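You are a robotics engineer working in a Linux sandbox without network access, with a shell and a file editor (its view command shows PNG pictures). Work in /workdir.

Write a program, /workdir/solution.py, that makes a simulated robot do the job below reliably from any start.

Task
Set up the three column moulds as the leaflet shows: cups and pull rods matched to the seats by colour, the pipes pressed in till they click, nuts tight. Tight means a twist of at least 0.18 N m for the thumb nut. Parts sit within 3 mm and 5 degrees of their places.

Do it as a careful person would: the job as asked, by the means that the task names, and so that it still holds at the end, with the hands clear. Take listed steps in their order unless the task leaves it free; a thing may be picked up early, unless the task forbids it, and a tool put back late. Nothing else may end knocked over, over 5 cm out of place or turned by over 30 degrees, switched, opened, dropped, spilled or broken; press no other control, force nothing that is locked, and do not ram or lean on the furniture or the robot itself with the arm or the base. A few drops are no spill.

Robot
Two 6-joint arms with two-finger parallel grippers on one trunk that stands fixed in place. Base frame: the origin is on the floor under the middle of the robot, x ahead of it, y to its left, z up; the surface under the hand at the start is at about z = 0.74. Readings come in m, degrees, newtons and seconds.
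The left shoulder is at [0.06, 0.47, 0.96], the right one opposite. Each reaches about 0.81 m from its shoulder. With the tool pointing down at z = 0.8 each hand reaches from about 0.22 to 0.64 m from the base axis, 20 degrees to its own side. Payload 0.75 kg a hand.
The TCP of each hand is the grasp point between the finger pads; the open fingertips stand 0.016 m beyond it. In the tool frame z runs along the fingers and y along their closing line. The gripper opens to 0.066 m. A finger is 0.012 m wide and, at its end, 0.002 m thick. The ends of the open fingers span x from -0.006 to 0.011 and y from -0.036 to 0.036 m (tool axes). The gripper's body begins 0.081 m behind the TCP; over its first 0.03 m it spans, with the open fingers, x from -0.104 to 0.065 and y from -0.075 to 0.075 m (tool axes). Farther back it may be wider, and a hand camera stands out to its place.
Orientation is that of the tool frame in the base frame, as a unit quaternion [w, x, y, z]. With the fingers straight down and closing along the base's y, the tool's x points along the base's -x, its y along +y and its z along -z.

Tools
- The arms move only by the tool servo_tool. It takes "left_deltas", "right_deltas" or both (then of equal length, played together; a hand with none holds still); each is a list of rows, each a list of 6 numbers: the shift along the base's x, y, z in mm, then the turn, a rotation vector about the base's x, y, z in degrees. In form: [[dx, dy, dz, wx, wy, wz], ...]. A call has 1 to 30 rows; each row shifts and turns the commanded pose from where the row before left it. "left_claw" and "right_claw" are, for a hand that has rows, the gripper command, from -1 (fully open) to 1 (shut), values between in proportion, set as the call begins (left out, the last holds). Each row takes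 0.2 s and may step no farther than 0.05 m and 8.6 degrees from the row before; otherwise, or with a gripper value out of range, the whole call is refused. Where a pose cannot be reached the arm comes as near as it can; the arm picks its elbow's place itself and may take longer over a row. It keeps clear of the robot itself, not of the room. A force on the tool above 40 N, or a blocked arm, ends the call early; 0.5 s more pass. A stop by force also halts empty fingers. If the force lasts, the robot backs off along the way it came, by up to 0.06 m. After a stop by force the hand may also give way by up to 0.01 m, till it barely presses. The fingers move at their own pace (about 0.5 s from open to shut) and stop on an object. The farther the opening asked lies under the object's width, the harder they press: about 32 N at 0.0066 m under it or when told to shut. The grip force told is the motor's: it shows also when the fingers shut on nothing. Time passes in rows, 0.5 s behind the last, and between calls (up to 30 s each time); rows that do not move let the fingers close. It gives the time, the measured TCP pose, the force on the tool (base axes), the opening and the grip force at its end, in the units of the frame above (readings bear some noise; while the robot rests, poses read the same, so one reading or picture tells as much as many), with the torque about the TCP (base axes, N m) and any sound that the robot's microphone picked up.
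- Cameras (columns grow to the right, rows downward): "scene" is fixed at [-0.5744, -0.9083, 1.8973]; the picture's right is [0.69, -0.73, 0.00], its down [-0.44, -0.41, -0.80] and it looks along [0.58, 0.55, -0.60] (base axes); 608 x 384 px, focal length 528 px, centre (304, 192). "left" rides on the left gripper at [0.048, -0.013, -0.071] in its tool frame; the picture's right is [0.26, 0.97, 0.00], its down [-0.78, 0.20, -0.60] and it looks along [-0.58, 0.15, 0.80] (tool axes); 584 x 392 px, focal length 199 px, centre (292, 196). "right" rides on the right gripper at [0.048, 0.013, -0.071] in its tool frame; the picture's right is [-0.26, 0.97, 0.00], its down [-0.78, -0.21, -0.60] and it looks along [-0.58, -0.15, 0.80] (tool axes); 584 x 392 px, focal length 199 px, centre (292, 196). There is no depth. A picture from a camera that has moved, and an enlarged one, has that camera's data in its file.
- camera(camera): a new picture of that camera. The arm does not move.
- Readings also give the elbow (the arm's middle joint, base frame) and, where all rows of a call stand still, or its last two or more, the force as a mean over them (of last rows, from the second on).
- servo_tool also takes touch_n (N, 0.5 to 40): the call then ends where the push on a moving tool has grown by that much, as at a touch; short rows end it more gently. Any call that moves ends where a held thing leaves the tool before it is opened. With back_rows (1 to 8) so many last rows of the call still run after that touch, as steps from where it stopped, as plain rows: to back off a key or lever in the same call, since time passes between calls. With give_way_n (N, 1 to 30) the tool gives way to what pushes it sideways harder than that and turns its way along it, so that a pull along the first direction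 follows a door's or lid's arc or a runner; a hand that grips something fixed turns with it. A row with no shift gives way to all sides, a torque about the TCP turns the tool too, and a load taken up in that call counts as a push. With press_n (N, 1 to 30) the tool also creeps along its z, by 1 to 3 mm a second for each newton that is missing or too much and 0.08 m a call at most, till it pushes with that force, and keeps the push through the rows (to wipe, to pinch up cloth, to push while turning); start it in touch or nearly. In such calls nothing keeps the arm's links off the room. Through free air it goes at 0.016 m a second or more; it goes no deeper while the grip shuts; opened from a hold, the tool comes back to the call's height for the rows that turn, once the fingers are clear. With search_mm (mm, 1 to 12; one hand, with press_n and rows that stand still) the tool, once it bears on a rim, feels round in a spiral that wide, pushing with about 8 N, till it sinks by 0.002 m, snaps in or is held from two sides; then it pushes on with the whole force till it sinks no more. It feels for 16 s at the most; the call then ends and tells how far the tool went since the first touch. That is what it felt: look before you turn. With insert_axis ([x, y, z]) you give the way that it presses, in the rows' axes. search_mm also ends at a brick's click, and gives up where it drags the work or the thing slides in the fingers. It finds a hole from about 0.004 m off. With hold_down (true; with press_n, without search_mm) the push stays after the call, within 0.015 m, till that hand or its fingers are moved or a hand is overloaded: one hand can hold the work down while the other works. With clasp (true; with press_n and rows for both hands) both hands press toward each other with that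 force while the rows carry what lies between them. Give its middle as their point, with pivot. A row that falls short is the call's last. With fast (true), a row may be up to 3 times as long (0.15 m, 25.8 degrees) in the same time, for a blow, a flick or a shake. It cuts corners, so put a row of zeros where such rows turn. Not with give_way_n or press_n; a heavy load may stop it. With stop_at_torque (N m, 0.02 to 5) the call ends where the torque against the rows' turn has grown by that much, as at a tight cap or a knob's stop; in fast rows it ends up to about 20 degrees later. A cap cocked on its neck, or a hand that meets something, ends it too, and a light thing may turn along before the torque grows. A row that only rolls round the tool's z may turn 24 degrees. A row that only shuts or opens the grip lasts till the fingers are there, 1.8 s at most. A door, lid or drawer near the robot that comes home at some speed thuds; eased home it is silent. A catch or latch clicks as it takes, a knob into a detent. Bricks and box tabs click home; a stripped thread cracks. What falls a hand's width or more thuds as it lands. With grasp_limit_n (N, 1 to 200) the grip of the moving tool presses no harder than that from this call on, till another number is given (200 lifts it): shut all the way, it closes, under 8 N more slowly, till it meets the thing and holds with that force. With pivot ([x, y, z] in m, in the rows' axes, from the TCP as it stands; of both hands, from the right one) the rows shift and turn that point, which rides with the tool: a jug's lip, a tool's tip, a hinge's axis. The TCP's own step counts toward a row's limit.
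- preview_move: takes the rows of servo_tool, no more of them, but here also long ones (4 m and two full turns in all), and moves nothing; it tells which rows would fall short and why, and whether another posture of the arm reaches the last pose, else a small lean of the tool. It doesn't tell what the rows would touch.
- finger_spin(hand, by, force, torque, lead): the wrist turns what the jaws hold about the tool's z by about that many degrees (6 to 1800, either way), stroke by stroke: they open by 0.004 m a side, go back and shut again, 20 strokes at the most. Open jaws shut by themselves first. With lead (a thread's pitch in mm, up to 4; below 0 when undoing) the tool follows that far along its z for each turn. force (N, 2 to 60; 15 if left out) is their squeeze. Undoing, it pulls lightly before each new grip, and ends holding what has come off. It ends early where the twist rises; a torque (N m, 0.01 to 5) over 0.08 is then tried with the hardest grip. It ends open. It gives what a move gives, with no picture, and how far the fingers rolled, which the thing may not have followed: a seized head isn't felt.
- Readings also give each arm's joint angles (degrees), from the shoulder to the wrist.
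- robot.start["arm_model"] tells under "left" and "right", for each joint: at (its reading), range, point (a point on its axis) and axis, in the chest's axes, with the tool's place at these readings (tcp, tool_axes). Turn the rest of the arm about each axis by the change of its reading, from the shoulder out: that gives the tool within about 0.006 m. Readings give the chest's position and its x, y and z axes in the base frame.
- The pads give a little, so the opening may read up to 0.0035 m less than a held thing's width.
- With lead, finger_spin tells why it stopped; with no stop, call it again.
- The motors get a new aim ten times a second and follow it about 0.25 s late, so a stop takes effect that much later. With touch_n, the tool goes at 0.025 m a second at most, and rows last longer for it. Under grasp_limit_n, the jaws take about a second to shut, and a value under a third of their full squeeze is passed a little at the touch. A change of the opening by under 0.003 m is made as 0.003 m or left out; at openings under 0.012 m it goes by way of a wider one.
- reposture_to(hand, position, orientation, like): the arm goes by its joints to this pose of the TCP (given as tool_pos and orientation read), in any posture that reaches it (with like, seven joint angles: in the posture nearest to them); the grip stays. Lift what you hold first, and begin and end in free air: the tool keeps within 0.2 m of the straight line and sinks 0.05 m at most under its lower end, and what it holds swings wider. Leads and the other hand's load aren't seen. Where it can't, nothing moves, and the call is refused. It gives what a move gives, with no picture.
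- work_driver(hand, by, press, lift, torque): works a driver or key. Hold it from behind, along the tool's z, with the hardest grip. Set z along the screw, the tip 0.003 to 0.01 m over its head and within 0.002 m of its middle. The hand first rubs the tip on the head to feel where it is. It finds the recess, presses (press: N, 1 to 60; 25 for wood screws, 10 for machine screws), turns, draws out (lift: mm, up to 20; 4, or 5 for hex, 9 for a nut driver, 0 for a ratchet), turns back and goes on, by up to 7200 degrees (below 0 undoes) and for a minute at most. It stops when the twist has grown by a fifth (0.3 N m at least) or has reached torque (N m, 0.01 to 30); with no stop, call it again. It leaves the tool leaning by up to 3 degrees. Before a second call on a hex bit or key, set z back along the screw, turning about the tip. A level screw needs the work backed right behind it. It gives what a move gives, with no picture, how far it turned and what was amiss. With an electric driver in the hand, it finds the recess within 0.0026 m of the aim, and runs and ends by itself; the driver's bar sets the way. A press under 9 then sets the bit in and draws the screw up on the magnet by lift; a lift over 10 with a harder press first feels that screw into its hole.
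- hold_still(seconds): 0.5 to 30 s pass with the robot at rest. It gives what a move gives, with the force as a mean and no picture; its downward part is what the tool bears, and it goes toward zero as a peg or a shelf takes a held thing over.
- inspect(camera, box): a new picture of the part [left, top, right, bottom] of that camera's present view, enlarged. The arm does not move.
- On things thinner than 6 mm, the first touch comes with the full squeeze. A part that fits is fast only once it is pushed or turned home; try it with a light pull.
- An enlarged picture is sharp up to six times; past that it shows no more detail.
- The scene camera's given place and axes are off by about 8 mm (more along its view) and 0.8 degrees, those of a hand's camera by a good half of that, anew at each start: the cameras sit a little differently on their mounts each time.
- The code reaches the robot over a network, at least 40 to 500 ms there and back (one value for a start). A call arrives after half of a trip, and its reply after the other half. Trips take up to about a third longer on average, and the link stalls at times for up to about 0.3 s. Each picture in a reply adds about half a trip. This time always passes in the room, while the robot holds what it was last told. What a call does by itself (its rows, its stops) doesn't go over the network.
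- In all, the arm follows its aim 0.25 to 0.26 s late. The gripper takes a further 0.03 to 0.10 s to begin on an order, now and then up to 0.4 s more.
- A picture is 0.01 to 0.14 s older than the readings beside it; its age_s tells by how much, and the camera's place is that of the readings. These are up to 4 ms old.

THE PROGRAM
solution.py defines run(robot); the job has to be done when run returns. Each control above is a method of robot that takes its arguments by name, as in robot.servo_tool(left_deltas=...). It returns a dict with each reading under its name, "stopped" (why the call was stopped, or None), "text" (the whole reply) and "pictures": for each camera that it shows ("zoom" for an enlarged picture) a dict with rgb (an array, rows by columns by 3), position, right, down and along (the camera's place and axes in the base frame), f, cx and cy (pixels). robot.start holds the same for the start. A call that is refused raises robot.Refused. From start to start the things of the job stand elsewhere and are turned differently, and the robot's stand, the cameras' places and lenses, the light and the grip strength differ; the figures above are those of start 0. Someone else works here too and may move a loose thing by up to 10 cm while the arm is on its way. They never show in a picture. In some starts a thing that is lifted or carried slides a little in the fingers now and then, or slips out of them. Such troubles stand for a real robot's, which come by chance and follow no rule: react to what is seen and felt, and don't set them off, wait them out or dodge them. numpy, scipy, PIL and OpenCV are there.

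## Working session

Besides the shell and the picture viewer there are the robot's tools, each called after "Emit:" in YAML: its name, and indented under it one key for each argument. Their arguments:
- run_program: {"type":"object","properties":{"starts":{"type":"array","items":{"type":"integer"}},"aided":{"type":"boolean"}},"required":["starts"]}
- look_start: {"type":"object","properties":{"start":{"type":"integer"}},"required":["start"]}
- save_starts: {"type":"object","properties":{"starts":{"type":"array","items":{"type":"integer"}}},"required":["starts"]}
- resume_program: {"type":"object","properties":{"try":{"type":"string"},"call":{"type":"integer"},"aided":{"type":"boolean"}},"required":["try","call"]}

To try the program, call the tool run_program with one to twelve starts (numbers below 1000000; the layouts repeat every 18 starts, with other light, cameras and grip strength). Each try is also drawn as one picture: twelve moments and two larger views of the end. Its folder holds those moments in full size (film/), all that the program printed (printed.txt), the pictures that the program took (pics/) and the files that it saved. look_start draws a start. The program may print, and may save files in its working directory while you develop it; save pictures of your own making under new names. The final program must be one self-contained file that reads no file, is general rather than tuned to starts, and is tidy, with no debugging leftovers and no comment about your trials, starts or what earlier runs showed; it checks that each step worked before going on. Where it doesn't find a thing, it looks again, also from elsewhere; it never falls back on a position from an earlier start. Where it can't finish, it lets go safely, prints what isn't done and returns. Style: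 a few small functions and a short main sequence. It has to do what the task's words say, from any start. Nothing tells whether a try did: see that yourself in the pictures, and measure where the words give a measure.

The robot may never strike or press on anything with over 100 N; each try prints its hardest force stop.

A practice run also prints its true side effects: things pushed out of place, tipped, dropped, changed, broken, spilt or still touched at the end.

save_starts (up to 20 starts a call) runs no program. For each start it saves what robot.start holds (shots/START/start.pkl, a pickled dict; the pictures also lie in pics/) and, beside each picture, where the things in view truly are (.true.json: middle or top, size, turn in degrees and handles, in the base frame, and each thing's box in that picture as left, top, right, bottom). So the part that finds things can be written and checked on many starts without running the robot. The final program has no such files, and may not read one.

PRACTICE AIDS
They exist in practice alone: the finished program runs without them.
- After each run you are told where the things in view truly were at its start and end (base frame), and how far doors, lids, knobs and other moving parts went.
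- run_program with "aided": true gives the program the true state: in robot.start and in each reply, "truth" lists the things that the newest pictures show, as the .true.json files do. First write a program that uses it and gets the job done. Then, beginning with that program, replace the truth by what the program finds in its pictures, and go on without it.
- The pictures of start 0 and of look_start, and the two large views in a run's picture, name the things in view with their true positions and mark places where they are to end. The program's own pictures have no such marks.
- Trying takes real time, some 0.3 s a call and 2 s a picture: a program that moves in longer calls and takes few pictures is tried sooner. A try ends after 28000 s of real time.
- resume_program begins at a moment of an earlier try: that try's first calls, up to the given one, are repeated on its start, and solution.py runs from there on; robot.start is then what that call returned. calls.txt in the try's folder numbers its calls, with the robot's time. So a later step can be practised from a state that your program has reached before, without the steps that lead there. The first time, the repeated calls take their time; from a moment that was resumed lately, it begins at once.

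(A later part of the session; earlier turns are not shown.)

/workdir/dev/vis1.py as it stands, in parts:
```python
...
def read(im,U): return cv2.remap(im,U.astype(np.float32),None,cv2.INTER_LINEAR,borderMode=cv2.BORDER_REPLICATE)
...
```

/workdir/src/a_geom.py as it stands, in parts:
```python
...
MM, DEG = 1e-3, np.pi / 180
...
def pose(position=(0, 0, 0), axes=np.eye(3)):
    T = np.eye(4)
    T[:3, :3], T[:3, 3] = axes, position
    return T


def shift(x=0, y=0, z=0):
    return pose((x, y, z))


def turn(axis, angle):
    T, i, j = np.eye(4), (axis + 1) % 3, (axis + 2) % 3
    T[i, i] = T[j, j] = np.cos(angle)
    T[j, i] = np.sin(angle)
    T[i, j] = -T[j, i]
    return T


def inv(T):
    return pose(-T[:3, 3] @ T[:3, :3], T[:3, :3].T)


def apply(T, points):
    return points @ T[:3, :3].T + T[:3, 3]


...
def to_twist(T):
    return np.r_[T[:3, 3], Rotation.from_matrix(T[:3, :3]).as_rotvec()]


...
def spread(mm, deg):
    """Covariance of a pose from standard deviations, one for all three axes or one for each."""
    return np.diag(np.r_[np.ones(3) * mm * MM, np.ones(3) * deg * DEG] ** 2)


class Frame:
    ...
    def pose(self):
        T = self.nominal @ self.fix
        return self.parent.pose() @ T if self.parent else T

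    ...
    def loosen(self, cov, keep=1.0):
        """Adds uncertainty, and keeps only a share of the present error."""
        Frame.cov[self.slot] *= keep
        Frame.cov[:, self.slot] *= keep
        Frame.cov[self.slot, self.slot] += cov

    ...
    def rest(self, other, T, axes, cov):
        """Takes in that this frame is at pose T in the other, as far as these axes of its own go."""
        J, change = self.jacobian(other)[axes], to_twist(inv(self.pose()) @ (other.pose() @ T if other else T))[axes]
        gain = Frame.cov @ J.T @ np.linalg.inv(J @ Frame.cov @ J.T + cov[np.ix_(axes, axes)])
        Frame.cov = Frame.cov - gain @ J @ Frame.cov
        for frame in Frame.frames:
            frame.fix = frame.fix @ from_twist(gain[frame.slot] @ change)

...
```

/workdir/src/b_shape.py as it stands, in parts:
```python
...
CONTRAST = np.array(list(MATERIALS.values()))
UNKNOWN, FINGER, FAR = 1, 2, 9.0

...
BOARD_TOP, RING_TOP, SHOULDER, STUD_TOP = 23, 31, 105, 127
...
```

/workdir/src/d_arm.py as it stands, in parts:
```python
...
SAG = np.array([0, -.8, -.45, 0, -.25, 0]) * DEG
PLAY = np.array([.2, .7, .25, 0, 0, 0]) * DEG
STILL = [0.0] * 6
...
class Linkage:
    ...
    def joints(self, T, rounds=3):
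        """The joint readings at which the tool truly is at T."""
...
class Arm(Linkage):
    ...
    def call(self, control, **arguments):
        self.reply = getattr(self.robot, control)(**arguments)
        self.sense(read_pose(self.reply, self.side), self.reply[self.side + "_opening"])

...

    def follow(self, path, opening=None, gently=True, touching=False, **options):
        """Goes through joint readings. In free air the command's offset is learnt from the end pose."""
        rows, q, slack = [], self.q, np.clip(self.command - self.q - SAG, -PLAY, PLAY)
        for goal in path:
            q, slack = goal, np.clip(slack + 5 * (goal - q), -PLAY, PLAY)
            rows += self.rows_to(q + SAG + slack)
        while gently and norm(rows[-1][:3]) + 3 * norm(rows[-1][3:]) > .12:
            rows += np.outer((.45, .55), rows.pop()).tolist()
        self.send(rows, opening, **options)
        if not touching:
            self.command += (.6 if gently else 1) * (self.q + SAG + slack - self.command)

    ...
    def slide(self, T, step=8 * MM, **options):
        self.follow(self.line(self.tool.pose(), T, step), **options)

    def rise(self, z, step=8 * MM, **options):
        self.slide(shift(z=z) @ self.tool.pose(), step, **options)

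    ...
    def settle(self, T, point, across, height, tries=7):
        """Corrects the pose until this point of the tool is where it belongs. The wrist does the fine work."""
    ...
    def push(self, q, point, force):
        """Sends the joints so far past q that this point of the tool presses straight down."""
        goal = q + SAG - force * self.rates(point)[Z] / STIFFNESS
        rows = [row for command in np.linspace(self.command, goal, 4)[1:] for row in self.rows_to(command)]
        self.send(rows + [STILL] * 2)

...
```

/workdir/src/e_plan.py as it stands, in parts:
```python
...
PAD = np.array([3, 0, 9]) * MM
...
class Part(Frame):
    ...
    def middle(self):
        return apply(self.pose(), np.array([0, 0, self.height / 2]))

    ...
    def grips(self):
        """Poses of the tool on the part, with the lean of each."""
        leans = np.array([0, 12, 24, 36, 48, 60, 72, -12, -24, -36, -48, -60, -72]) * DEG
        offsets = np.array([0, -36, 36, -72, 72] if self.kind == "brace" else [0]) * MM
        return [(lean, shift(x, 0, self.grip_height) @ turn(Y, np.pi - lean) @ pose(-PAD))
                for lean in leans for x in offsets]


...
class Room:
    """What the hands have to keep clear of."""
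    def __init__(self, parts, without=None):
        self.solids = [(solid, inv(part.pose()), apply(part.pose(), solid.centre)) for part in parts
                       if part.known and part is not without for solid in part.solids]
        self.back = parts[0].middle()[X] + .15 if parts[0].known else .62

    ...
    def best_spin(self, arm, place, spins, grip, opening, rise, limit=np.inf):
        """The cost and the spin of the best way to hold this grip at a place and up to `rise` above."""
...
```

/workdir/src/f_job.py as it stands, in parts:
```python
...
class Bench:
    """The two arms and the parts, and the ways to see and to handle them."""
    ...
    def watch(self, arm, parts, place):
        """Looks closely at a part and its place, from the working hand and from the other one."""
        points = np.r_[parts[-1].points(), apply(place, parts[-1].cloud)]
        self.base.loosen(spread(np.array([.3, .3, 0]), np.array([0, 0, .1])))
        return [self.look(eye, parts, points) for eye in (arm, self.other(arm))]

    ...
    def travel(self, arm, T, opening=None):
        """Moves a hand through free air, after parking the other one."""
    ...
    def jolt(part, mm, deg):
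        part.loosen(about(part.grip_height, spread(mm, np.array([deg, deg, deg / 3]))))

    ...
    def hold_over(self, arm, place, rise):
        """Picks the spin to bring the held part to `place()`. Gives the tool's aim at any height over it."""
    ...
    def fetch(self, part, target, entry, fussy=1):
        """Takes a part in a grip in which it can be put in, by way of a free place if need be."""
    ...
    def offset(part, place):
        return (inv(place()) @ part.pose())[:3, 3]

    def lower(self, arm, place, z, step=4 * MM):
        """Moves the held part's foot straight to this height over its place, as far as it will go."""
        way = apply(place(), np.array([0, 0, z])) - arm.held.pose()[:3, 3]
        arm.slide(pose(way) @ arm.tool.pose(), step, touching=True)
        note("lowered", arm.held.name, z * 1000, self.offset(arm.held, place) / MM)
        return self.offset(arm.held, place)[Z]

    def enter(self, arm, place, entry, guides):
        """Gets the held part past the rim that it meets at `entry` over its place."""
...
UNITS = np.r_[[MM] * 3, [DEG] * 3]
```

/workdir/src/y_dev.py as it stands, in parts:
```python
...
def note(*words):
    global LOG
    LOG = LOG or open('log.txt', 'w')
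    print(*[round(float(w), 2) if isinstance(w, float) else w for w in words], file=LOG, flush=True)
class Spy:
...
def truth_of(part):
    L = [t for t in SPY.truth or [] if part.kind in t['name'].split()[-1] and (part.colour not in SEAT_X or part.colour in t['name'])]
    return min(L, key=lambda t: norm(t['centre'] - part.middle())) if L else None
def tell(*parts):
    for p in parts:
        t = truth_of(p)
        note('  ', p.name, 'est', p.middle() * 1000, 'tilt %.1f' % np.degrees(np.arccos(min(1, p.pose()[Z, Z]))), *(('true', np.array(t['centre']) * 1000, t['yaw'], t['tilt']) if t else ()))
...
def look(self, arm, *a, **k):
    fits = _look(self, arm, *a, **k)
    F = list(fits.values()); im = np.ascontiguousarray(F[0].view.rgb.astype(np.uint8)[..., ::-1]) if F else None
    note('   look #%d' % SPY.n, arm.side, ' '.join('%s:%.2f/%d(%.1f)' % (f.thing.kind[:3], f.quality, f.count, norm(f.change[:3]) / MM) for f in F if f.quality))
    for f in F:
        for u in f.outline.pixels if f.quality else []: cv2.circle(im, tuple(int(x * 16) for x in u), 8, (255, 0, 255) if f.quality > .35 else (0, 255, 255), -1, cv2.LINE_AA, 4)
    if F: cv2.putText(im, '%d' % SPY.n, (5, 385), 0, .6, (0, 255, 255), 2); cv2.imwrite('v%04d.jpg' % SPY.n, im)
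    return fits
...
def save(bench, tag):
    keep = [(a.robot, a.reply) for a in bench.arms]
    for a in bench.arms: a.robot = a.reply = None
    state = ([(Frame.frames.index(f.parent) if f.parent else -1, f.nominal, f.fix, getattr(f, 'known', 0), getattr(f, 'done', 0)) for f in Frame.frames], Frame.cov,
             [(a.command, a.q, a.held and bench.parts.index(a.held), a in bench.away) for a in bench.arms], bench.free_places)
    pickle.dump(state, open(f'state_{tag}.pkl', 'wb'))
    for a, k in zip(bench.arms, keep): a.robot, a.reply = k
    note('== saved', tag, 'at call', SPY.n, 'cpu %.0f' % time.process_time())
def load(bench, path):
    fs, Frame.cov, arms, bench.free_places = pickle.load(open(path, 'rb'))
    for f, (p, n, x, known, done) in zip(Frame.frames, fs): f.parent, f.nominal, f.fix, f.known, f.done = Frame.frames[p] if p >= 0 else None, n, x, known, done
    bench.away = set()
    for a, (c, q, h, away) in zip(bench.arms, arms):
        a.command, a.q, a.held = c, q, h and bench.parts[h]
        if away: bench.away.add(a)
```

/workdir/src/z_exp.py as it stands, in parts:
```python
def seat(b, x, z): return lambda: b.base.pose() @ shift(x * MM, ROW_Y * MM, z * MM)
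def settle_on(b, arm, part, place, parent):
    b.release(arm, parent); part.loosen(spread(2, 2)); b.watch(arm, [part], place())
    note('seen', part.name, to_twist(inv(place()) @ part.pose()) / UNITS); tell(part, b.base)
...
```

```bash
cd /workdir; W=420 ./lg 016_start13 | tail -62
```

```text
right_tool_pos: [0.4697, -0.1733, 0.8297]
right_orientation: [-0.012, 0.605, 0.795, 0.038]
right_force: [0.8, 2.0, 0.7]
right_mean force: [1.44, 1.33, 0.55]
right_torque: [-0.03, 0.09, -0.12]
right_opening: 0.0655
right_gripper_force: 0.1
right_joint angles: [34
   look #38 right fin:0.90/85(0.2) bas:0.31/32(2.4) nut:0.18/236(4.0)
   look #39 left bas:0.11/101(0.8) nut:0.15/90(6.2)
nut at [  3.2   0.1  14.8   3.    1.2 167.4]
   nut est [ 465.2 -186.4  868.4] tilt 2.1 true [ 471. -181.  869.] 37.0 0
   base est [457.1 -46.2 803. ] tilt 0.0 true [460. -44. 803.] -87.0 0
   #40 t364 finger_spin {'hand': 'right', 'by': 1800, 'force': 15, 'torque': 0.3, 'lead': 1.0} [ 471.8 -172.6  831. ] miss [-0.62 5.53 1.38 1.40 -7.11 168.06] F [0.8, 1.7, 1.9] o 13.5 {'stopped': 'the arm has no room for the strokes', 'fingers rolled': 101.0, 'strokes': 5} 
t: 363.9
left_tool_pos: [0.2121, 0.2648, 1.0339]
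left_orientation: [0.004, 0.449, 0.893, -0.019]
left_force: [-0.1, 0.3, 0.4]
left_torque: [0.0, 0.03, 0.01]
left_opening: 0.066
left_gripper_force: 0.1
left_joint angles: [52.2, -20.3, 0.0, 115.8, 1.7, 83.2, -1.4]
left_elbow: [0.0299, 0.508, 1.262]
right_tool_pos: [0.4718, -0.1726, 0.831]
right_orientation: [-0.034, 0.946, 0.322, 0.026]
right_force: [0.8, 1.7, 1.9]
right_torque: [-0.28, -0.23, -0.19]
right_opening: 0.0135
right_gripper_force: 14.1
right_joint angles: [34.7, 36.5, 0.0, 80.3, 3.4, 59.3, 175.4]
right_elbow: [0.2462, -0.3411, 1.166]
   look #41 right bas:0.22/20(1.2) nut:0.58/103(3.7)
   look #42 left bas:0.74/63(2.1)
nut at [   3.9    0.7   13.8    3.2   -5.6 -170.9]
   nut est [ 469.5 -185.   867.4] tilt 4.3 true [ 470. -180.  869.] 9.0 1
   base est [458.9 -44.9 803. ] tilt 0.0 true [460. -43. 804.] -87.0 1
   #43 t413 finger_spin {'hand': 'right', 'by': 1800, 'force': 15, 'torque': 0.3, 'lead': 1.0} [ 474.6 -170.7  810.8] miss [-1.25 8.18 0.85 3.38 -8.93 167.99] F [-3.85, -0.28, 3.65] o 15.1 {'stopped': 'the grip shut on nothing'} 
t: 413.1
left_tool_pos: [0.2121, 0.2648, 1.0339]
left_orientation: [0.004, 0.449, 0.893, -0.019]
left_force: [-0.3, 0.4, 0.8]
left_mean force: [0.02, -0.2, -0.14]
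left_torque: [-0.02, 0.04, -0.02]
left_opening: 0.066
left_gripper_force: 0.2
left_joint angles: [52.2, -20.3, 0.0, 115.8, 1.7, 83.2, -1.4]
left_elbow: [0.0299, 0.508, 1.262]
right_tool_pos: [0.4746, -0.1707, 0.8108]
right_orientation: [-0.047, 0.95, 0.308, 0.02]
right_force: [-4.4, 0.2, 3.5]
right_mean force: [-3.85, -0.28, 3.65]
right_torque: [-0.78, -0.48, -0.17]
right_opening: 0.0151
right_gripper_force: 13.7
right_joint angles: 
   look #44 right bas:0.38/12(1.4) nut:0.19/148(5.1)
   look #45 left bas:0.74/58(1.1)
nut at [   4.7    1.2   13.5    2.8   -5.9 -171. ]
   nut est [ 471.1 -185.3  867.1] tilt 4.4 true [ 474. -185.  870.] 12.0 3
   base est [459.8 -44.3 803. ] tilt 0.0 true [459. -47. 809.] -86.0 3
   #46 t416  R3, c: -0.36} [ 476.7 -172.1  812.3] miss [-1.55 8.12 0.66 3.47 -8.80 167.91] F [-0.14, 0.63, 2.48] o 44.9  
   #47 t420  R13} [ 473.4 -172.6  842.9] miss [-0.15 0.93 0.26 0.81 -0.07 -0.35] F [0.9, 1.3, -3.3] o 44.9  
```

```bash
cd /workdir; W=330 ./lg 016_start2 | grep -v "^   look" | tail -92
```

```text
   nut est [ 522.  -254.4  869.5] tilt 1.8 true [ 521. -255.  870.] -99.0 0
   base est [ 508.7 -118.3  803.1] tilt 0.0 true [ 508. -118.  803.] -85.0 0
   #58 t165 finger_spin {'hand': 'right', 'by': 720, 'force': 15, 'torque': 0.3, 'lead': 1.0} [ 527.8 -252.8  871.4] miss [-0.89 0.74 1.62 0.17 -2.42 145.60] F [4.31, 0.54, 3.53] o 41.7 {'stopped': 'the jaws are shut, and hold nothing'} 
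t: 165.1
left_tool_pos: [0.2711, 0.1982, 1.0347]
left_orientation: [0.004, 0.426, 0.905, 0.013]
left_force: [0.1, -0.4, -0.4]
left_mean force: [0.27, -0.3, -0.12]
left_torque: [-0.01, 0.01, 0.03]
left_opening: 0.066
left_gripper_force: 0.2
left_joint angles: [53.0, -2.5, 0.0, 97.9, -1.5, 85.0, 2.7]
left_elbow: [0.0878, 0.433, 1.2621]
right_tool_pos: [0.5278, -0.2528, 0.8714]
right_orientation: [0.015, 0.852, 0.522, 0.03]
right_force: [3.7, 1.1, 3.2]
right_mean force: [4.31, 0.54, 3.53]
right_torque: [-0.03, -0.08, -0.08]
right_opening: 0.0417
right_gripper_force: 16.7
right_joint angles: [25.4
nut at [ -0.1  -1.3   5.7  -0.5  -0.6 122.7]
   nut est [ 521.7 -254.5  869.3] tilt 0.6 true [ 521. -255.  870.] -98.0 0
   base est [ 508.7 -118.3  803.1] tilt 0.0 true [ 508. -118.  803.] -85.0 0
   #61 t168 finger_spin {'hand': 'right', 'by': 1800, 'force': 15, 'torque': 0.3, 'lead': 1.0} [ 527.9 -252.8  871.4] miss [-0.85 0.75 1.60 0.05 -2.43 145.68] F [3.42, 0.26, 4.35] o 41.7 {'stopped': 'the jaws are shut, and hold nothing'} 
t: 167.9
left_tool_pos: [0.2711, 0.1982, 1.0347]
left_orientation: [0.004, 0.426, 0.905, 0.013]
left_force: [-0.6, 0.1, -0.1]
left_mean force: [-0.01, -0.32, 0.13]
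left_torque: [0.0, -0.01, -0.01]
left_opening: 0.066
left_gripper_force: 0.1
left_joint angles: [53.0, -2.5, 0.0, 97.9, -1.5, 85.0, 2.7]
left_elbow: [0.0878, 0.433, 1.2621]
right_tool_pos: [0.5279, -0.2528, 0.8714]
right_orientation: [0.016, 0.852, 0.522, 0.03]
right_force: [4.4, 0.5, 5.5]
right_mean force: [3.42, 0.26, 4.35]
right_torque: [0.06, 0.04, -0.07]
right_opening: 0.0417
right_gripper_force: 17.2
right_joint angles: [25.5,
nut at [ -0.1  -1.3   5.7  -0.5  -0.5 123.2]
   nut est [ 521.8 -254.5  869.3] tilt 0.6 true [ 521. -255.  870.] -98.0 0
   base est [ 508.7 -118.3  803.1] tilt 0.0 true [ 508. -118.  803.] -85.0 0
   #64 t170 finger_spin {'hand': 'right', 'by': 1800, 'force': 15, 'torque': 0.3, 'lead': 1.0} [ 527.8 -252.9  871.5] miss [-0.81 0.71 1.66 -0.08 -2.45 145.77] F [4.36, 1.12, 4.61] o 41.7 {'stopped': 'the jaws are shut, and hold nothing'} 
t: 170.4
left_tool_pos: [0.2711, 0.1982, 1.0347]
left_orientation: [0.004, 0.426, 0.905, 0.013]
left_force: [0.2, -0.3, 0.0]
left_mean force: [0.38, -0.06, 0.0]
left_torque: [0.01, 0.06, 0.0]
left_opening: 0.066
left_gripper_force: 0.1
left_joint angles: [53.0, -2.5, 0.0, 97.9, -1.5, 85.0, 2.7]
left_elbow: [0.0878, 0.433, 1.2621]
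right_tool_pos: [0.5278, -0.2529, 0.8715]
right_orientation: [0.017, 0.852, 0.522, 0.03]
right_force: [4.7, 0.0, 3.7]
right_mean force: [4.36, 1.12, 4.61]
right_torque: [0.1, -0.04, -0.03]
right_opening: 0.0417
right_gripper_force: 16.8
right_joint angles: [25.5, 35.0
nut at [ -0.1  -1.3   5.8  -0.4  -0.4 123.5]
   nut est [ 521.7 -254.5  869.3] tilt 0.5 true [ 521. -255.  870.] -97.0 0
   base est [ 508.6 -118.3  803.1] tilt 0.0 true [ 508. -118.  803.] -85.0 0
   #67 t173 finger_spin {'hand': 'right', 'by': 1800, 'force': 15, 'torque': 0.3, 'lead': 1.0} [ 527.8 -252.9  871.5] miss [-0.81 0.71 1.65 -0.08 -2.45 145.93] F [6.49, 1.76, 4.8] o 41.5 {'stopped': 'the jaws are shut, and hold nothing'} 
t: 173.2
left_tool_pos: [0.2711, 0.1982, 1.0347]
left_orientation: [0.004, 0.426, 0.905, 0.013]
left_force: [0.0, 0.8, 0.4]
left_mean force: [-0.12, 0.04, 0.09]
left_torque: [-0.02, -0.02, -0.01]
left_opening: 0.066
left_gripper_force: 0.0
left_joint angles: [53.0, -2.5, 0.0, 97.9, -1.5, 85.0, 2.7]
left_elbow: [0.0878, 0.433, 1.2621]
right_tool_pos: [0.5278, -0.2529, 0.8715]
right_orientation: [0.017, 0.853, 0.521, 0.03]
right_force: [6.1, 1.9, 4.7]
right_mean force: [6.49, 1.76, 4.8]
right_torque: [-0.08, -0.01, -0.07]
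right_opening: 0.0415
right_gripper_force: 17.1
right_joint angles: [25.5,
nut at [ -0.1  -1.3   5.8  -0.1  -0.1 123.9]
   nut est [ 521.8 -254.6  869.3] tilt 0.1 true [ 521. -255.  870.] -97.0 0
   base est [ 508.6 -118.3  803.1] tilt 0.0 true [ 508. -118.  803.] -85.0 0
   #70 t175  R3, c: -0.36} [ 526.2 -251.   871.7] miss [-0.49 0.72 1.59 -0.24 -2.17 146.05] F [0.65, -0.34, 1.0] o 45.2  
   #71 t178  R13} [ 523.3 -252.4  902.6] miss [-0.00 0.73 0.50 0.05 0.04 -0.07] F [0.4, -0.2, -3.7] o 45.2  
```

```bash
cd /workdir; cat > lg <<'E'
#!/bin/bash
grep -vE '^(t:|left_|right_|chest)' runs/$1/log.txt | sed -E "s/\{'left_deltas': /L/;s/\{'right_deltas': /R/;s/'(left|right)_claw'/c/;s/ miss \[[^]]*\]/${MISS:+&}/;s/  +/ /g;s/\[ /[/g" | cut -c1-${W:-200}
E
W=260 ./lg 016_start13 | grep -v "look" | sed -n '1,60p' | tail -42; echo; W=260 ./lg 016_start2 | grep -v "look" | sed -n '14,82p'
```

```text
 #12 t24 R5} [341.7 -171.1 803.3] F [0.6, 0.0, -3.4] o 25.8 
in hand nut [0.3 -0.7 -0.3 0.4 -0.7 -0.3]
 nut est [342.4 -178.9 788.2] tilt 0.7 true [342. -179. 789.] 90.0 0
 #14 t28 R8} [464.3 -173.2 910.9] F [-8.1, -5.3, -1.3] o 25.8 
 #17 t32 R10} [465.1 -174.2 899.5] F [1.5, 1.8, 2.3] o 25.8 
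 #20 t36 R8} [463.5 -175.5 894.1] F [-3.8, -1.5, 1.4] o 25.8 
 #21 t38 R6} [463.4 -176.1 892.1] F [-4.9, -3.2, 0.1] o 25.8 
 #22 t40 R6} [465.3 -174.9 891.8] F [-0.5, 1.1, 0.8] o 25.8 
 #23 t42 R3} [465.3 -175. 891.7] F [2.0, 2.8, 0.5] o 25.8 
 #24 t45 R10} [465. -175.1 894.9] F [5.7, 4.5, -2.4] o 25.8 
 nut est [465. -182.5 879.6] tilt 0.3 true [464. -182. 880.] 93.0 1
 base est [456.8 -46. 803. ] tilt 0.0 true [457. -46. 803.] -88.0 0
 #25 t48 R9} [466.2 -174.8 889.6] F [-0.7, -1.4, 5.7] o 25.8 
lowered nut 16.0 [-0.7 1.5 20.7]
 nut est [466.2 -182.1 874.2] tilt 0.6 true [465. -181. 875.] 93.0 1
nut at [-0.8 0.6 19.5 0.1 -1.2 180. ]
 #28 t114 finger_spin {'hand': 'right', 'by': 180, 'force': 15, 'torque': 0.3, 'lead': 1.0} [465.3 -174.4 857.3] F [1.42, 1.41, 1.72] o 65.8 {'fingers rolled': 174.0, 'strokes': 5} 
nut at [3.7 0.2 15.6 -1. -0.1 -170.5]
 nut est [464.2 -187. 869.2] tilt 0.6 true [463. -183. 869.] -78.0 0
 base est [456.4 -46.4 803. ] tilt 0.0 true [456. -46. 803.] -88.0 0
 #31 t193 finger_spin {'hand': 'right', 'by': 360, 'force': 15, 'torque': 0.3, 'lead': 1.0} [466.2 -175.3 837.7] F [-0.39, -0.46, 2.7] o 13.8 {'stopped': 'the grip shut on nothing', 'fingers rolled': 90.0, 'strokes': 2} 
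nut at [3.8 0.1 15.5 -1. -0.1 -170.6]
 nut est [465.9 -186.5 869.1] tilt 0.7 true [467. -183. 869.] -176.0 0
 base est [457.5 -45.9 803. ] tilt 0.0 true [458. -46. 803.] -87.0 0
 #34 t249 finger_spin {'hand': 'right', 'by': 720, 'force': 15, 'torque': 0.3, 'lead': 1.0} [464. -175.2 832.4] F [2.05, 1.31, 0.44] o 13.7 {'stopped': 'the arm has no room for the strokes', 'fingers rolled': 210.0, 'strokes': 5} 
nut at [3.2 0.1 14.8 3. 1.2 167.4]
 nut est [465.2 -186.4 868.4] tilt 2.1 true [464. -183. 869.] 36.0 0
 base est [457.1 -46.2 803. ] tilt 0.0 true [457. -46. 803.] -88.0 0
 #37 t316 finger_spin {'hand': 'right', 'by': 1800, 'force': 15, 'torque': 0.3, 'lead': 1.0} [469.7 -173.3 829.7] F [1.44, 1.33, 0.55] o 65.5 {'stopped': 'the twist at the wrist rose to the torque asked for', 'fingers rolled': 23.0, 'strokes': 3} 
nut at [3.2 0.1 14.8 3. 1.2 167.4]
 nut est [465.2 -186.4 868.4] tilt 2.1 true [471. -181. 869.] 37.0 0
 base est [457.1 -46.2 803. ] tilt 0.0 true [460. -44. 803.] -87.0 0
 #40 t364 finger_spin {'hand': 'right', 'by': 1800, 'force': 15, 'torque': 0.3, 'lead': 1.0} [471.8 -172.6 831. ] F [0.8, 1.7, 1.9] o 13.5 {'stopped': 'the arm has no room for the strokes', 'fingers rolled': 101.0, 'strokes': 5} 
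nut at [3.9 0.7 13.8 3.2 -5.6 -170.9]
 nut est [469.5 -185. 867.4] tilt 4.3 true [470. -180. 869.] 9.0 1
 base est [458.9 -44.9 803. ] tilt 0.0 true [460. -43. 804.] -87.0 1
 #43 t413 finger_spin {'hand': 'right', 'by': 1800, 'force': 15, 'torque': 0.3, 'lead': 1.0} [474.6 -170.7 810.8] F [-3.85, -0.28, 3.65] o 15.1 {'stopped': 'the grip shut on nothing'} 
nut at [4.7 1.2 13.5 2.8 -5.9 -171. ]
 nut est [471.1 -185.3 867.1] tilt 4.4 true [474. -185. 870.] 12.0 3
 base est [459.8 -44.3 803. ] tilt 0.0 true [459. -47. 809.] -86.0 3
 #46 t416 R3, c: -0.36} [476.7 -172.1 812.3] F [-0.14, 0.63, 2.48] o 44.9 
 #47 t420 R13} [473.4 -172.6 842.9] F [0.9, 1.3, -3.3] o 44.9 

 #16 t28 R10} [510.3 -112.9 891.9] F [-0.8, 0.4, 1.5] o 57.1 
 #19 t31 R8} [509.5 -113.4 885.6] F [2.3, 1.4, 1.2] o 57.1 
 #20 t32 R5} [508.7 -114. 883.9] F [5.1, 3.5, 1.0] o 57.1 
 #21 t35 R10} [508.7 -113.7 887.2] F [8.0, 5.7, -1.8] o 57.1 
lined up brace [-0. 0.1 25.3 0.3 -0.1 179.7]
 #22 t37 R9} [508.9 -113.8 878.4] F [3.1, 1.4, 2.0] o 57.1 
lowered brace 14.0 [0.1 0.4 16.4]
 brace est [512.5 -118. 865.9] tilt 0.3 true [511. -118. 867.] 95.0 0
 base est [509.1 -118.1 803. ] tilt 0.0 true [509. -118. 803.] -85.0 0
 #23 t40 R9} [509.7 -113.3 870.6] F [1.4, 1.2, 1.7] o 57.1 
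lowered brace 5.0 [-0.4 1.3 8.5]
 #24 t42 R10} [509.8 -113.6 862.5] F [1.6, 1.4, 2.1] o 57.1 
lowered brace -4.0 [-0.1 1.4 0.5]
 brace est [513.4 -117.7 850. ] tilt 0.5 true [512. -117. 851.] 95.0 0
 base est [509.1 -118.1 803. ] tilt 0.0 true [509. -118. 803.] -85.0 0
 #25 t44 R3, c: -1.0} [509.9 -113.4 861.3] F [2.62, 1.83, 2.1] o 66.0 
 #26 t47 R12} [509.9 -113.4 894.3] F [-0.2, -1.3, -4.0] o 66.0 
seen brace [0.5 0.2 -0.3 -0. 0.1 -179.9]
 brace est [512.4 -118.3 849.2] tilt 0.0 true [512. -117. 850.] 95.0 0
 base est [509.1 -118.2 803. ] tilt 0.0 true [509. -118. 803.] -85.0 0
== saved brace at call 28 cpu 3
direct nut 0.86
 #29 t53 R24, c: -0.29} [393.5 -214.2 817.2] F [0.4, 0.4, 2.2] o 43.0 
 #31 t56 R11} [391.8 -215.8 788.1] F [2.2, 0.7, 3.6] o 43.0 
 #33 t59 R10} [391.4 -216. 771. ] F [-0.6, -0.2, 3.7] o 43.0 
 #34 t61 R8} [390.5 -215.8 768.8] F [-3.5, -3.9, 2.2] o 43.0 
grasp nut [0.9 0.3 -0.1 0. 0.3 -0.3]
 #35 t63 R3, c: 1.0} [390.5 -215.2 768.6] F [-2.87, -2.84, 2.26] o 25.8 
 #36 t64 R5} [389.4 -216.5 802.6] F [-0.4, -0.8, -4.7] o 25.8 
in hand nut [0.1 0.1 0.1 -0.4 -1.3 -0.5]
 nut est [390.8 -228.6 786.9] tilt 0.8 true [391. -228. 787.] 90.0 0
 #38 t67 R10} [524.7 -245.4 912.5] F [-10.7, -4.9, -0.5] o 25.8 
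 #41 t70 R9} [527.1 -243.4 899.7] F [10.7, 6.2, -0.5] o 25.8 
 #44 t73 R7} [525.3 -244.6 896.1] F [10.2, 6.3, -0.5] o 25.8 
 #45 t74 R5} [525.3 -244.9 896.2] F [7.8, 4.7, -2.1] o 25.8 
 #46 t76 R4} [525.2 -245.1 896.2] F [9.0, 4.8, -0.9] o 25.8 
 #47 t77 R5} [525.2 -245.3 896.4] F [8.3, 5.3, -1.2] o 25.8 
 #48 t79 R3} [525.2 -245.5 896.5] F [4.2, 2.5, -2.1] o 25.8 
 nut est [523.4 -254. 880. ] tilt 0.1 true [524. -253. 881.] 50.0 0
 base est [509.1 -117.9 803. ] tilt 0.0 true [509. -118. 803.] -85.0 0
 #49 t81 R9} [525.6 -246.2 887.6] F [1.2, 1.5, 3.2] o 25.8 
lowered nut 6.0 [0.7 0.2 7.6]
 nut est [523.9 -254.8 871.1] tilt 0.4 true [524. -254. 872.] 50.0 0
nut at [0.2 0.6 8.1 0. -0.7 135.1]
 #52 t109 finger_spin {'hand': 'right', 'by': 180, 'force': 15, 'torque': 0.3, 'lead': 1.0} [519.3 -249.8 884.9] F [-6.3, -3.3, 0.1] o 28.1 {'stopped': 'the arm has no room for the strokes', 'fingers rolled': 153.0, 'strokes': 5} 
nut at [-0.1 0.3 5.7 0.7 -2.3 120. ]
 nut est [523.8 -254.3 869.2] tilt 2.0 true [524. -254. 870.] -101.0 0
 base est [509.1 -118.2 803.1] tilt 0.0 true [509. -118. 803.] -85.0 0
 #55 t162 finger_spin {'hand': 'right', 'by': 360, 'force': 15, 'torque': 0.3, 'lead': 1.0} [527.9 -252.6 871.4] F [3.9, 0.59, 3.32] o 42.0 {'stopped': 'the grip shut on nothing', 'fingers rolled': 1.0, 'strokes': 1} 
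nut at [-0.1 -1.1 6. -0.9 -2. 121.8]
 nut est [522. -254.4 869.5] tilt 1.8 true [521. -255. 870.] -99.0 0
 base est [508.7 -118.3 803.1] tilt 0.0 true [508. -118. 803.] -85.0 0
 #58 t165 finger_spin {'hand': 'right', 'by': 720, 'force': 15, 'torque': 0.3, 'lead': 1.0} [527.8 -252.8 871.4] F [4.31, 0.54, 3.53] o 41.7 {'stopped': 'the jaws are shut, and hold nothing'} 
nut at [-0.1 -1.3 5.7 -0.5 -0.6 122.7]
 nut est [521.7 -254.5 869.3] tilt 0.6 true [521. -255. 870.] -98.0 0
 base est [508.7 -118.3 803.1] tilt 0.0 true [508. -118. 803.] -85.0 0
 #61 t168 finger_spin {'hand': 'right', 'by': 1800, 'force': 15, 'torque': 0.3, 'lead': 1.0} [527.9 -252.8 871.4] F [3.42, 0.26, 4.35] o 41.7 {'stopped': 'the jaws are shut, and hold nothing'} 
nut at [-0.1 -1.3 5.7 -0.5 -0.5 123.2]
 nut est [521.8 -254.5 869.3] tilt 0.6 true [521. -255. 870.] -98.0 0
 base est [508.7 -118.3 803.1] tilt 0.0 true [508. -118. 803.] -85.0 0
 #64 t170 finger_spin {'hand': 'right', 'by': 1800, 'force': 15, 'torque': 0.3, 'lead': 1.0} [527.8 -252.9 871.5] F [4.36, 1.12, 4.61] o 41.7 {'stopped': 'the jaws are shut, and hold nothing'} 
nut at [-0.1 -1.3 5.8 -0.4 -0.4 123.5]
 nut est [521.7 -254.5 869.3] tilt 0.5 true [521. -255. 870.] -97.0 0
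 base est [508.6 -118.3 803.1] tilt 0.0 true [508. -118. 803.] -85.0 0
 #67 t173 finger_spin {'hand': 'right', 'by': 1800, 'force': 15, 'torque': 0.3, 'lead': 1.0} [527.8 -252.9 871.5] F [6.49, 1.76, 4.8] o 41.5 {'stopped': 'the jaws are shut, and hold nothing'} 
nut at [-0.1 -1.3 5.8 -0.1 -0.1 123.9]
 nut est [521.8 -254.6 869.3] tilt 0.1 true [521. -255. 870.] -97.0 0
 base est [508.6 -118.3 803.1] tilt 0.0 true [508. -118. 803.] -85.0 0
 #70 t175 R3, c: -0.36} [526.2 -251. 871.7] F [0.65, -0.34, 1.0] o 45.2 
```

```bash
cd /workdir; ./lg 016_start15 | grep -vE "^ (#|look)" | cut -c1-110 | awk '!/base est/' | sed -n '1,200p' | grep -vE "^ (pink|yellow|blue) cup est|^ pipe est" ; ./lg 016_start15 | grep heard
```

```text
direct pink cup 6.58
grasp pink cup [-0.6 0.5 0.1 0.2 -0.1 -0.3]
in hand pink cup [-1.3 1.6 0.3 0.9 -0.8 0. ]
lined up pink cup [-1. 0.5 12.3 -0.2 0.5 -30.2]
lowered pink cup 0.0 [1.5 1.4 2.2]
lowered pink cup -3.0 [0.6 1.5 2. ]
seen pink cup [0.2 -0.2 1.7 0.8 -0.2 -30.1]
direct yellow cup 5.38
grasp yellow cup [-0.9 0.4 -0.5 -0. -0.2 0. ]
in hand yellow cup [-0.9 1.5 -0.4 0.1 -0.3 0.1]
lined up yellow cup [0. -0.5 12.6 -0.2 -0.2 -74.7]
lowered yellow cup 0.0 [1.6 0.4 3.6]
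lowered yellow cup -3.0 [0.8 1.9 3. ]
seen yellow cup [-0.5 0.5 1.6 0.6 0.1 -74.8]
direct blue cup 5.07
grasp blue cup [1.2 -0.1 0.9 -0.3 0.3 0.4]
in hand blue cup [-0.3 0.5 1.1 -0.2 0.4 0.3]
lined up blue cup [-0.2 0.3 12. -0.3 0.1 165.6]
lowered blue cup 0.0 [0.3 0.5 1.4]
lowered blue cup -3.0 [0.4 0.7 1.2]
seen blue cup [-0.4 0.4 1.4 -0.4 0.1 165.6]
== saved cups at call 86 cpu 10
direct pipe 40
relay 0.04 0.32
grasp pipe [-0.1 0.5 0.4 0.1 -0.2 -0. ]
in hand pipe [-0.3 -0.2 0.9 -0.2 0.2 -0. ]
lowered pipe -3.0 [2.1 2.3 0.3]
grasp pipe [0.4 -0. 0.4 0. 0.2 0. ]
in hand pipe [-0.6 -0.6 0.4 -0.5 0.2 0. ]
lined up pipe [-0.1 0.5 24. -0.3 0.2 -29.5]
lowered pipe 14.0 [0. -0.7 16.3]
lowered pipe 4.0 [-0.4 -0.9 5.9]
lowered pipe -2.0 [0.2 -1.5 2.6]
pressed 6 [0.2 0.1 0. ]
pressed 10 [-0.5 -0.4 -0.3]
pressed 14 [-0.6 -0.9 -0.3]
pressed 17 [-0.7 -1.1 -0.4]
pressed 20 [-0.7 -1.2 -0.6]
pressed 23 [-0.3 -0.9 -1.6]
unloaded [-0.5 -0.6 -1.1]
seen pipe [-0.5 0.4 1.4 0.7 -0.2 -29.4]
direct pipe 6.51
grasp pipe [0.4 0.5 0.1 0.1 -0. 0.2]
in hand pipe [0.5 0.2 1.7 0.2 0.1 -0.2]
lined up pipe [0.8 0.8 24.7 0.5 -0.5 -44.7]
lowered pipe 14.0 [-0. -0.8 15.2]
lowered pipe 4.0 [-0.8 -0.4 6. ]
lowered pipe -2.0 [-0.1 0.5 3.1]
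pressed 6 [-0.4 0.7 -0.4]
pressed 10 [-0.9 1. -0.5]
pressed 14 [-1.7 1.7 -0.9]
pressed 17 [-1.5 1.5 -1.1]
pressed 20 [-1.2 0.9 -1.3]
unloaded [-1.4 1. -0.8]
seen pipe [0.5 0.8 1.7 -0.1 -1.1 -44.1]
direct pipe 3.31
grasp pipe [0.4 -0.5 0.2 0.1 0.2 0.3]
in hand pipe [-0.3 -1. 1.3 -0.5 0. 0.1]
lined up pipe [0.4 -0.6 20.2 0.1 0.1 -149.9]
lowered pipe 14.0 [0.6 -0.1 16.4]
lowered pipe 4.0 [-0.1 -0.2 6.4]
lowered pipe -2.0 [0.1 0.9 3.3]
pressed 6 [-0.5 0.6 -0.4]
pressed 10 [-0.8 0.6 -0.6]
pressed 14 [-1.5 1.1 -0.6]
pressed 17 [-1.6 0.8 -1.1]
pressed 20 [-1.4 1.3 -1.1]
pressed 23 [-1. 1.4 -1.3]
unloaded [-0.9 1.4 -0.9]
seen pipe [0. -0.1 1.6 -0.2 -2.1 -150.1]
== saved pipes at call 228 cpu 20
 #141 t266 R5} [507.4 -177.6 882.7] F [-5.47, -3.6, 18.77] o 42.6 {'heard': 'snap'} 
 #181 t340 L5} [492.4 -104.8 884.9] F [0.72, -0.72, 18.84] o 42.8 {'heard': 'snap'} 
 #221 t414 L5} [492.7 -31.6 882.5] F [-3.93, 3.98, 18.9] o 42.6 {'heard': 'snap'} 
```

```bash
cd /workdir; ./lg 016_start5 | tail -16; ./vw 016_start5 $(ls runs/016_start5/v*.jpg | tail -6 | sed -E 's/.*v0*([0-9]+).jpg/\1/')
```

```text
 #29 t56 L3, c: -1.0} [530.7 124.9 790.2] F [-9.5, 6.84, 0.48] o 65.7 
 #30 t59 L12} [531.1 123.5 826.6] F [-1.5, 1.4, -3.1] o 65.7 
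 look #31 left fin:0.98/116(0.3) bas:0.64/413(0.5) cup:0.57/465(1.3)
 look #32 right bas:0.79/1077(0.3) cup:0.75/165(1.6)
seen pink cup [0.3 0.2 1.5 0.1 0.1 104.6]
 pink cup est [531.4 122.9 775.9] tilt 0.1 true [531. 123. 776.] 9.0 0
 base est [522.2 51.8 802.9] tilt 0.0 true [522. 52. 803.] -95.0 0
direct yellow cup 7.49
 #33 t67 L26, c: -1.0} [394. 2.3 809.7] F [9.3, -12.0, -2.6] o 65.7 
 look #34 left fin:0.83/68(0.0) bas:0.76/280(0.6) cup:0.04/150(0.1) nut:0.82/51(0.3) cup:0.56/62(0.2) cup:0.75/68(0.4)
 #35 t71 L11} [392.7 3.1 788.2] F [2.7, -3.4, 1.8] o 65.7 
 look #36 left fin:0.63/68(0.0) bas:0.71/226(0.3) cup:0.05/177(0.0) nut:0.95/44(0.1) cup:0.55/63(0.2) cup:0.91/41(0.1)
 #37 t74 L10} [393.6 2.1 770.6] F [-4.0, 4.1, 2.5] o 65.7 
 #38 t77 L8} [393.2 1.8 766. ] F [-5.6, 5.6, 2.3] o 65.7 
grasp yellow cup [0.5 -0.2 -0.5 0.3 0.2 -0.4]
 #39 t79 L3, c: 1.0} [394.1 1.1 765.1] F [-2.18, 3.01, 1.89] o 3.0 
```

View /workdir/tmp/a.png

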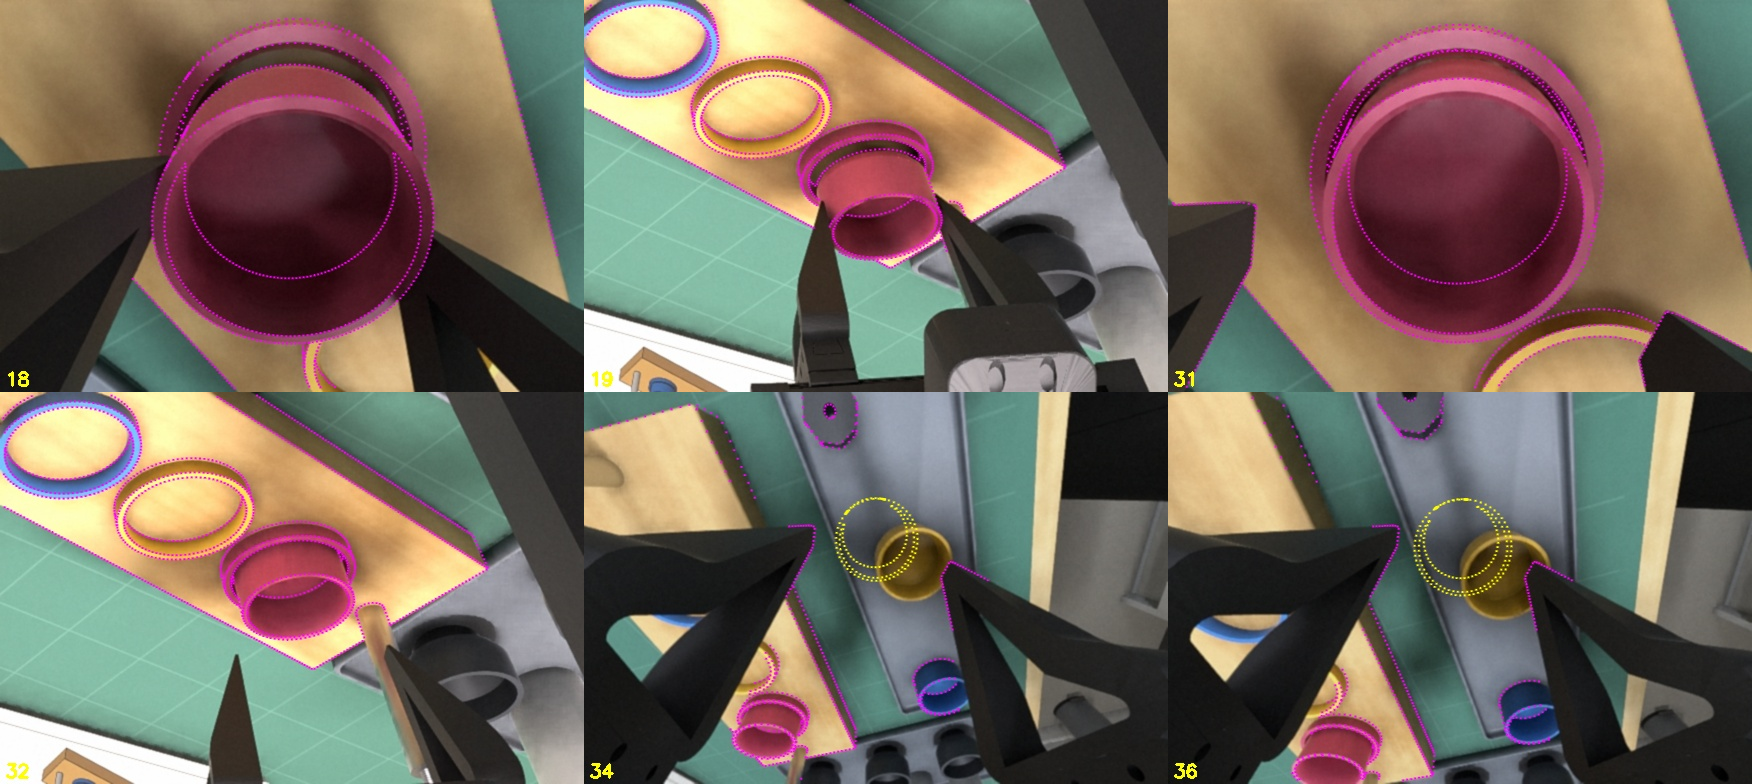

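```bash
cd /workdir; tail -3 runs/016_start15/calls.txt | cut -c1-200; tail -2 runs/016_start6/calls.txt | cut -c1-200; sed -n '26,30p' runs/016_start2/calls.txt | cut -c1-150; head -3 runs/016_start2/calls.txt | cut -c1-150; ./lg 016_start6 | grep -vE "^ (#|look)" | tail -12
python3 - <<'E'
p='/workdir/src/d_arm.py'; s=open(p).read()
s=s.replace('''        rows, q, slack = [], self.q, np.clip(self.command - self.q - SAG, -PLAY, PLAY)
''','''        rows, q, slack = [STILL] * wait, self.q, np.clip(self.command - self.q - SAG, -PLAY, PLAY)
''').replace("def follow(self, path, opening=None, gently=True,","def follow(self, path, opening=None, wait=0, gently=True,")
open(p,'w').write(s)
p='/workdir/src/e_plan.py'; s=open(p).read()
s=s.replace("if part.known and part is not without for solid in part.solids]","if part.known and part is not without for solid in part.solids\n                       if part.kind != \"base\" or solid.material < RINGS]")
open(p,'w').write(s)
p='/workdir/src/b_shape.py'; s=open(p).read()
s=s.replace("UNKNOWN, FINGER, FAR = 1, 2, 9.0","UNKNOWN, FINGER, RINGS, FAR = 1, 2, 7, 9.0")
open(p,'w').write(s)
E
cat > src/z_exp2.py <<'E'
def brace_test(b):
    brace = b.brace
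    for p in b.pipes:
        p.rest(b.base, shift(*b.offset(p, b.base.pose)[:2], .0282) @ turn(Z, np.arctan2(*(inv(b.base.pose()) @ p.pose())[[1, 0], 0])), [2, 3, 4], spread(.2, .1))
    place0 = seat(b, 0, SHOULDER)
    arm = b.fetch(brace, place0(), .045); tell(brace)
    def tops(): return np.array(sorted(apply(inv(place0()) @ p.pose(), np.array([0, 0, .12])).tolist())) - np.c_[[-.072, 0, .072], [0] * 3, [0] * 3]
    def place():
        t = tops(); return place0() @ shift((t[:, 0].max() + t[:, 0].min()) / 2, t[:, 1].mean()) @ turn(Z, (t[2, 1] - t[0, 1]) / .144)
    entry = .0432
    aim = b.hold_over(arm, place, entry + .02)
    b.travel(arm, aim(entry + .025)); b.watch(arm, [*b.pipes, brace], place())
    near = -np.sign(place()[X, Y])
    def at(z, roll=0, dx=0, dy=0): return place() @ shift(dx * MM, dy * MM * near, entry + z * MM) @ turn(X, -near * roll * DEG) @ inv(place()) @ aim(0)
    def state(tag): note(tag, to_twist(inv(place() @ shift(z=entry)) @ brace.pose() @ turn(Z, np.pi * (brace.pose()[:3, 0] @ place()[:3, 0] < 0))) / UNITS)
    for mode, dx, dy in [(0, 0, 0)] * 4 + [(0, 2, 0), (0, 0, 2)] + [(1, 0, 0), (1, 0, 0), (1, 2, 0), (1, -2, 0), (1, 0, 1.5), (1, 0, -1.5), (1, 3, 0), (1, 0, 0)]:
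        roll = 8 * mode; h = 4 * mode; dy0 = dy + 2.5 * mode
        arm.slide(at(6 + h, roll, dx, dy0)); b.jolt(brace, .3, .5)
        for p in b.pipes: p.loosen(spread(np.array([1, 1, 0]), 0))
        b.watch(arm, [*b.pipes, brace], place()); note('== try', mode, dx, dy, 'tops', (tops() * 1000).ravel())
        foot = apply(inv(arm.tool.pose()), brace.pose()[:3, 3])
        arm.settle(at(3.5 + h, roll, dx, dy0), foot, .5 * MM, 2.5 * MM); state('lined')
        if mode:
            arm.slide(at(-2, roll, dx, dy0), 3 * MM, touching=True); state('dipped')
            arm.slide(at(-5, roll, dx, dy - 1), 2 * MM, touching=True); state('drawn')
            arm.slide(at(-9, 0, dx, dy), 2 * MM, touching=True)
        else: b.lower(arm, lambda: place() @ shift(dx * MM, dy * MM * near), entry - .008)
        state('result'); tell(brace, *b.pipes)
        last = (mode, dx, dy)
    for z in (.026, .014, .004, -.004): b.lower(arm, place0, z); tell(brace)
    settle_on(b, arm, brace, place0, b.base); save(b, 'brace')
def nut_test(b, nut, x):
    place = seat(b, x, SHOULDER + 10)
    arm = b.fetch(nut, place(), .022, 4); tell(nut)
    b.enter(arm, place, .012, []); b.lower(arm, place, .001); tell(nut)
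    settle_on(b, arm, nut, place, b.base)
    room, options = Room(b.parts, nut), []
    spins = np.arange(24) * 15 * DEG
    for lean, grip in nut.grips():
        costs = np.array([room.best_spin(arm, place(), [s], grip, .042, .01)[0] for s in spins])
        for i in range(24): options.append((costs[np.arange(i, i + 7) % 24].max() + 4 * (lean / (30 * DEG)) ** 2, spins[i], lean, grip))
    cost, end, lean, grip = min(options, key=lambda o: o[0]); note('stroke', cost, end / DEG, lean / DEG)
    def at(s, dz=0): return place() @ shift(z=height + dz) @ turn(Z, s) @ grip
    def tau(): return float(np.array(arm.reply[arm.side + '_torque']) @ arm.tool.pose()[:3, Z])
    def yaw(T): return np.arctan2(*(inv(place()) @ T)[[1, 0], 0])
    height = b.offset(nut, place)[Z]
    start = end + 90 * DEG - (end + 90 * DEG - yaw(nut.pose()) - 22.5 * DEG) % (45 * DEG)
    b.travel(arm, at(start, .03), .042); b.look(arm, [nut]); arm.slide(at(start))
    for k in range(30):
        arm.settle(at(start), PAD, 1.5 * MM, 2.5 * MM)
        t = truth_of(nut); slow = t['centre'][2] < .8645
        if not slow:
            arm.follow([arm.joints(at(s, -.001)) for s in np.linspace(start, end, 13)[1:]], 0, wait=3, gently=False, touching=True)
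            note('turned', k, 'tau', tau(), to_twist(inv(at(end)) @ arm.tool.pose()) / UNITS); tell(nut, b.base)
        else:
            arm.grip(0)
            for s in np.linspace(start, end, 19)[1:]:
                arm.follow([arm.joints(at(s, -.001))], gently=False, touching=True)
                note('step', k, 'tau', tau(), 'lag', to_twist(inv(at(s)) @ arm.tool.pose())[5] / DEG, 'true', truth_of(nut)['centre'], truth_of(nut)['yaw'], truth_of(b.base)['yaw'], arm.opening / MM, arm.reply.get('heard', ''))
                if abs(tau()) > .7: break
        if abs(tau()) > .5: break
        nut.fix = nut.fix @ turn(Z, end - start) @ shift(z=(end - start) / 6283); height += (end - start) / 6283
        start = end + 90 * DEG
        arm.follow([arm.joints(at(s)) for s in np.linspace(end, start, 13)[1:]], .042, wait=3)
        if k % 4 == 3:
            nut.loosen(spread(np.array([.2, .2, .5]), np.array([.2, .2, 8]))); b.watch(arm, [nut], place()); note('nut at', to_twist(inv(place()) @ nut.pose()) / UNITS)
    arm.push(arm.q, PAD, 0); arm.grip(.042); arm.rise(.04); nut.loosen(spread(np.array([.2, .2, .5]), np.array([.2, .2, 20]))); b.watch(arm, [nut], place()); note('nut at', to_twist(inv(place()) @ nut.pose()) / UNITS); tell(nut, b.base)
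def run(robot):
    global SPY
    SPY = robot = Spy(robot); st = int(os.getcwd().split('start')[1].split('_')[0])
    robot.start = pickle.load(open(f'/workdir/shots/{st}/start.pkl', 'rb'))
    b = SPY.bench = Bench(robot)
    load(b, f'/workdir/runs/016_start{st}/state_{"pipes" if st == 15 else "brace"}.pkl')
    for a in b.arms: a.call('hold_still', seconds=.5)
    if st == 15: brace_test(b)
    else: nut_test(b, max(b.nuts, key=lambda p: -p.middle()[Y] if st == 2 else p.middle()[X]), 137 if st == 2 else -137)
E
./build y_dev.py z_exp.py z_exp2.py
```

```text
226 422.5 s servo_tool
227 422.8 s inspect
228 423.6 s inspect
25 45.7 s camera
26 46.4 s inspect
26 46.8 s servo_tool
27 47.0 s camera
28 47.4 s inspect
29 53.1 s servo_tool
30 53.2 s camera
1 2.8 s servo_tool
2 2.9 s camera
3 7.3 s servo_tool
lined up brace [0.1 -0. 23.4 -0. -0. 0. ]
lowered brace 14.0 [0.8 0.3 13.4]
 brace est [557.4 -103.3 862.9] tilt 0.2 true [558. -102. 864.] -85.0 1
 base est [554. -102.8 802.9] tilt 0.0 true [554. -103. 803.] -85.0 0
lowered brace 5.0 [0.9 -0.7 2.9]
lowered brace -4.0 [0.9 -0.3 -0.5]
 brace est [556.7 -103.4 848.9] tilt 0.3 true [557. -102. 850.] -85.0 0
 base est [554. -102.8 802.9] tilt 0.0 true [554. -103. 803.] -85.0 0
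seen brace [-0.6 0.3 0.1 -0. 0. -0.4]
 brace est [557.2 -102. 849.6] tilt 0.1 true [557. -102. 850.] -85.0 0
 base est [553.9 -102.9 802.9] tilt 0.0 true [554. -103. 803.] -85.0 0
== saved brace at call 26 cpu 3
```

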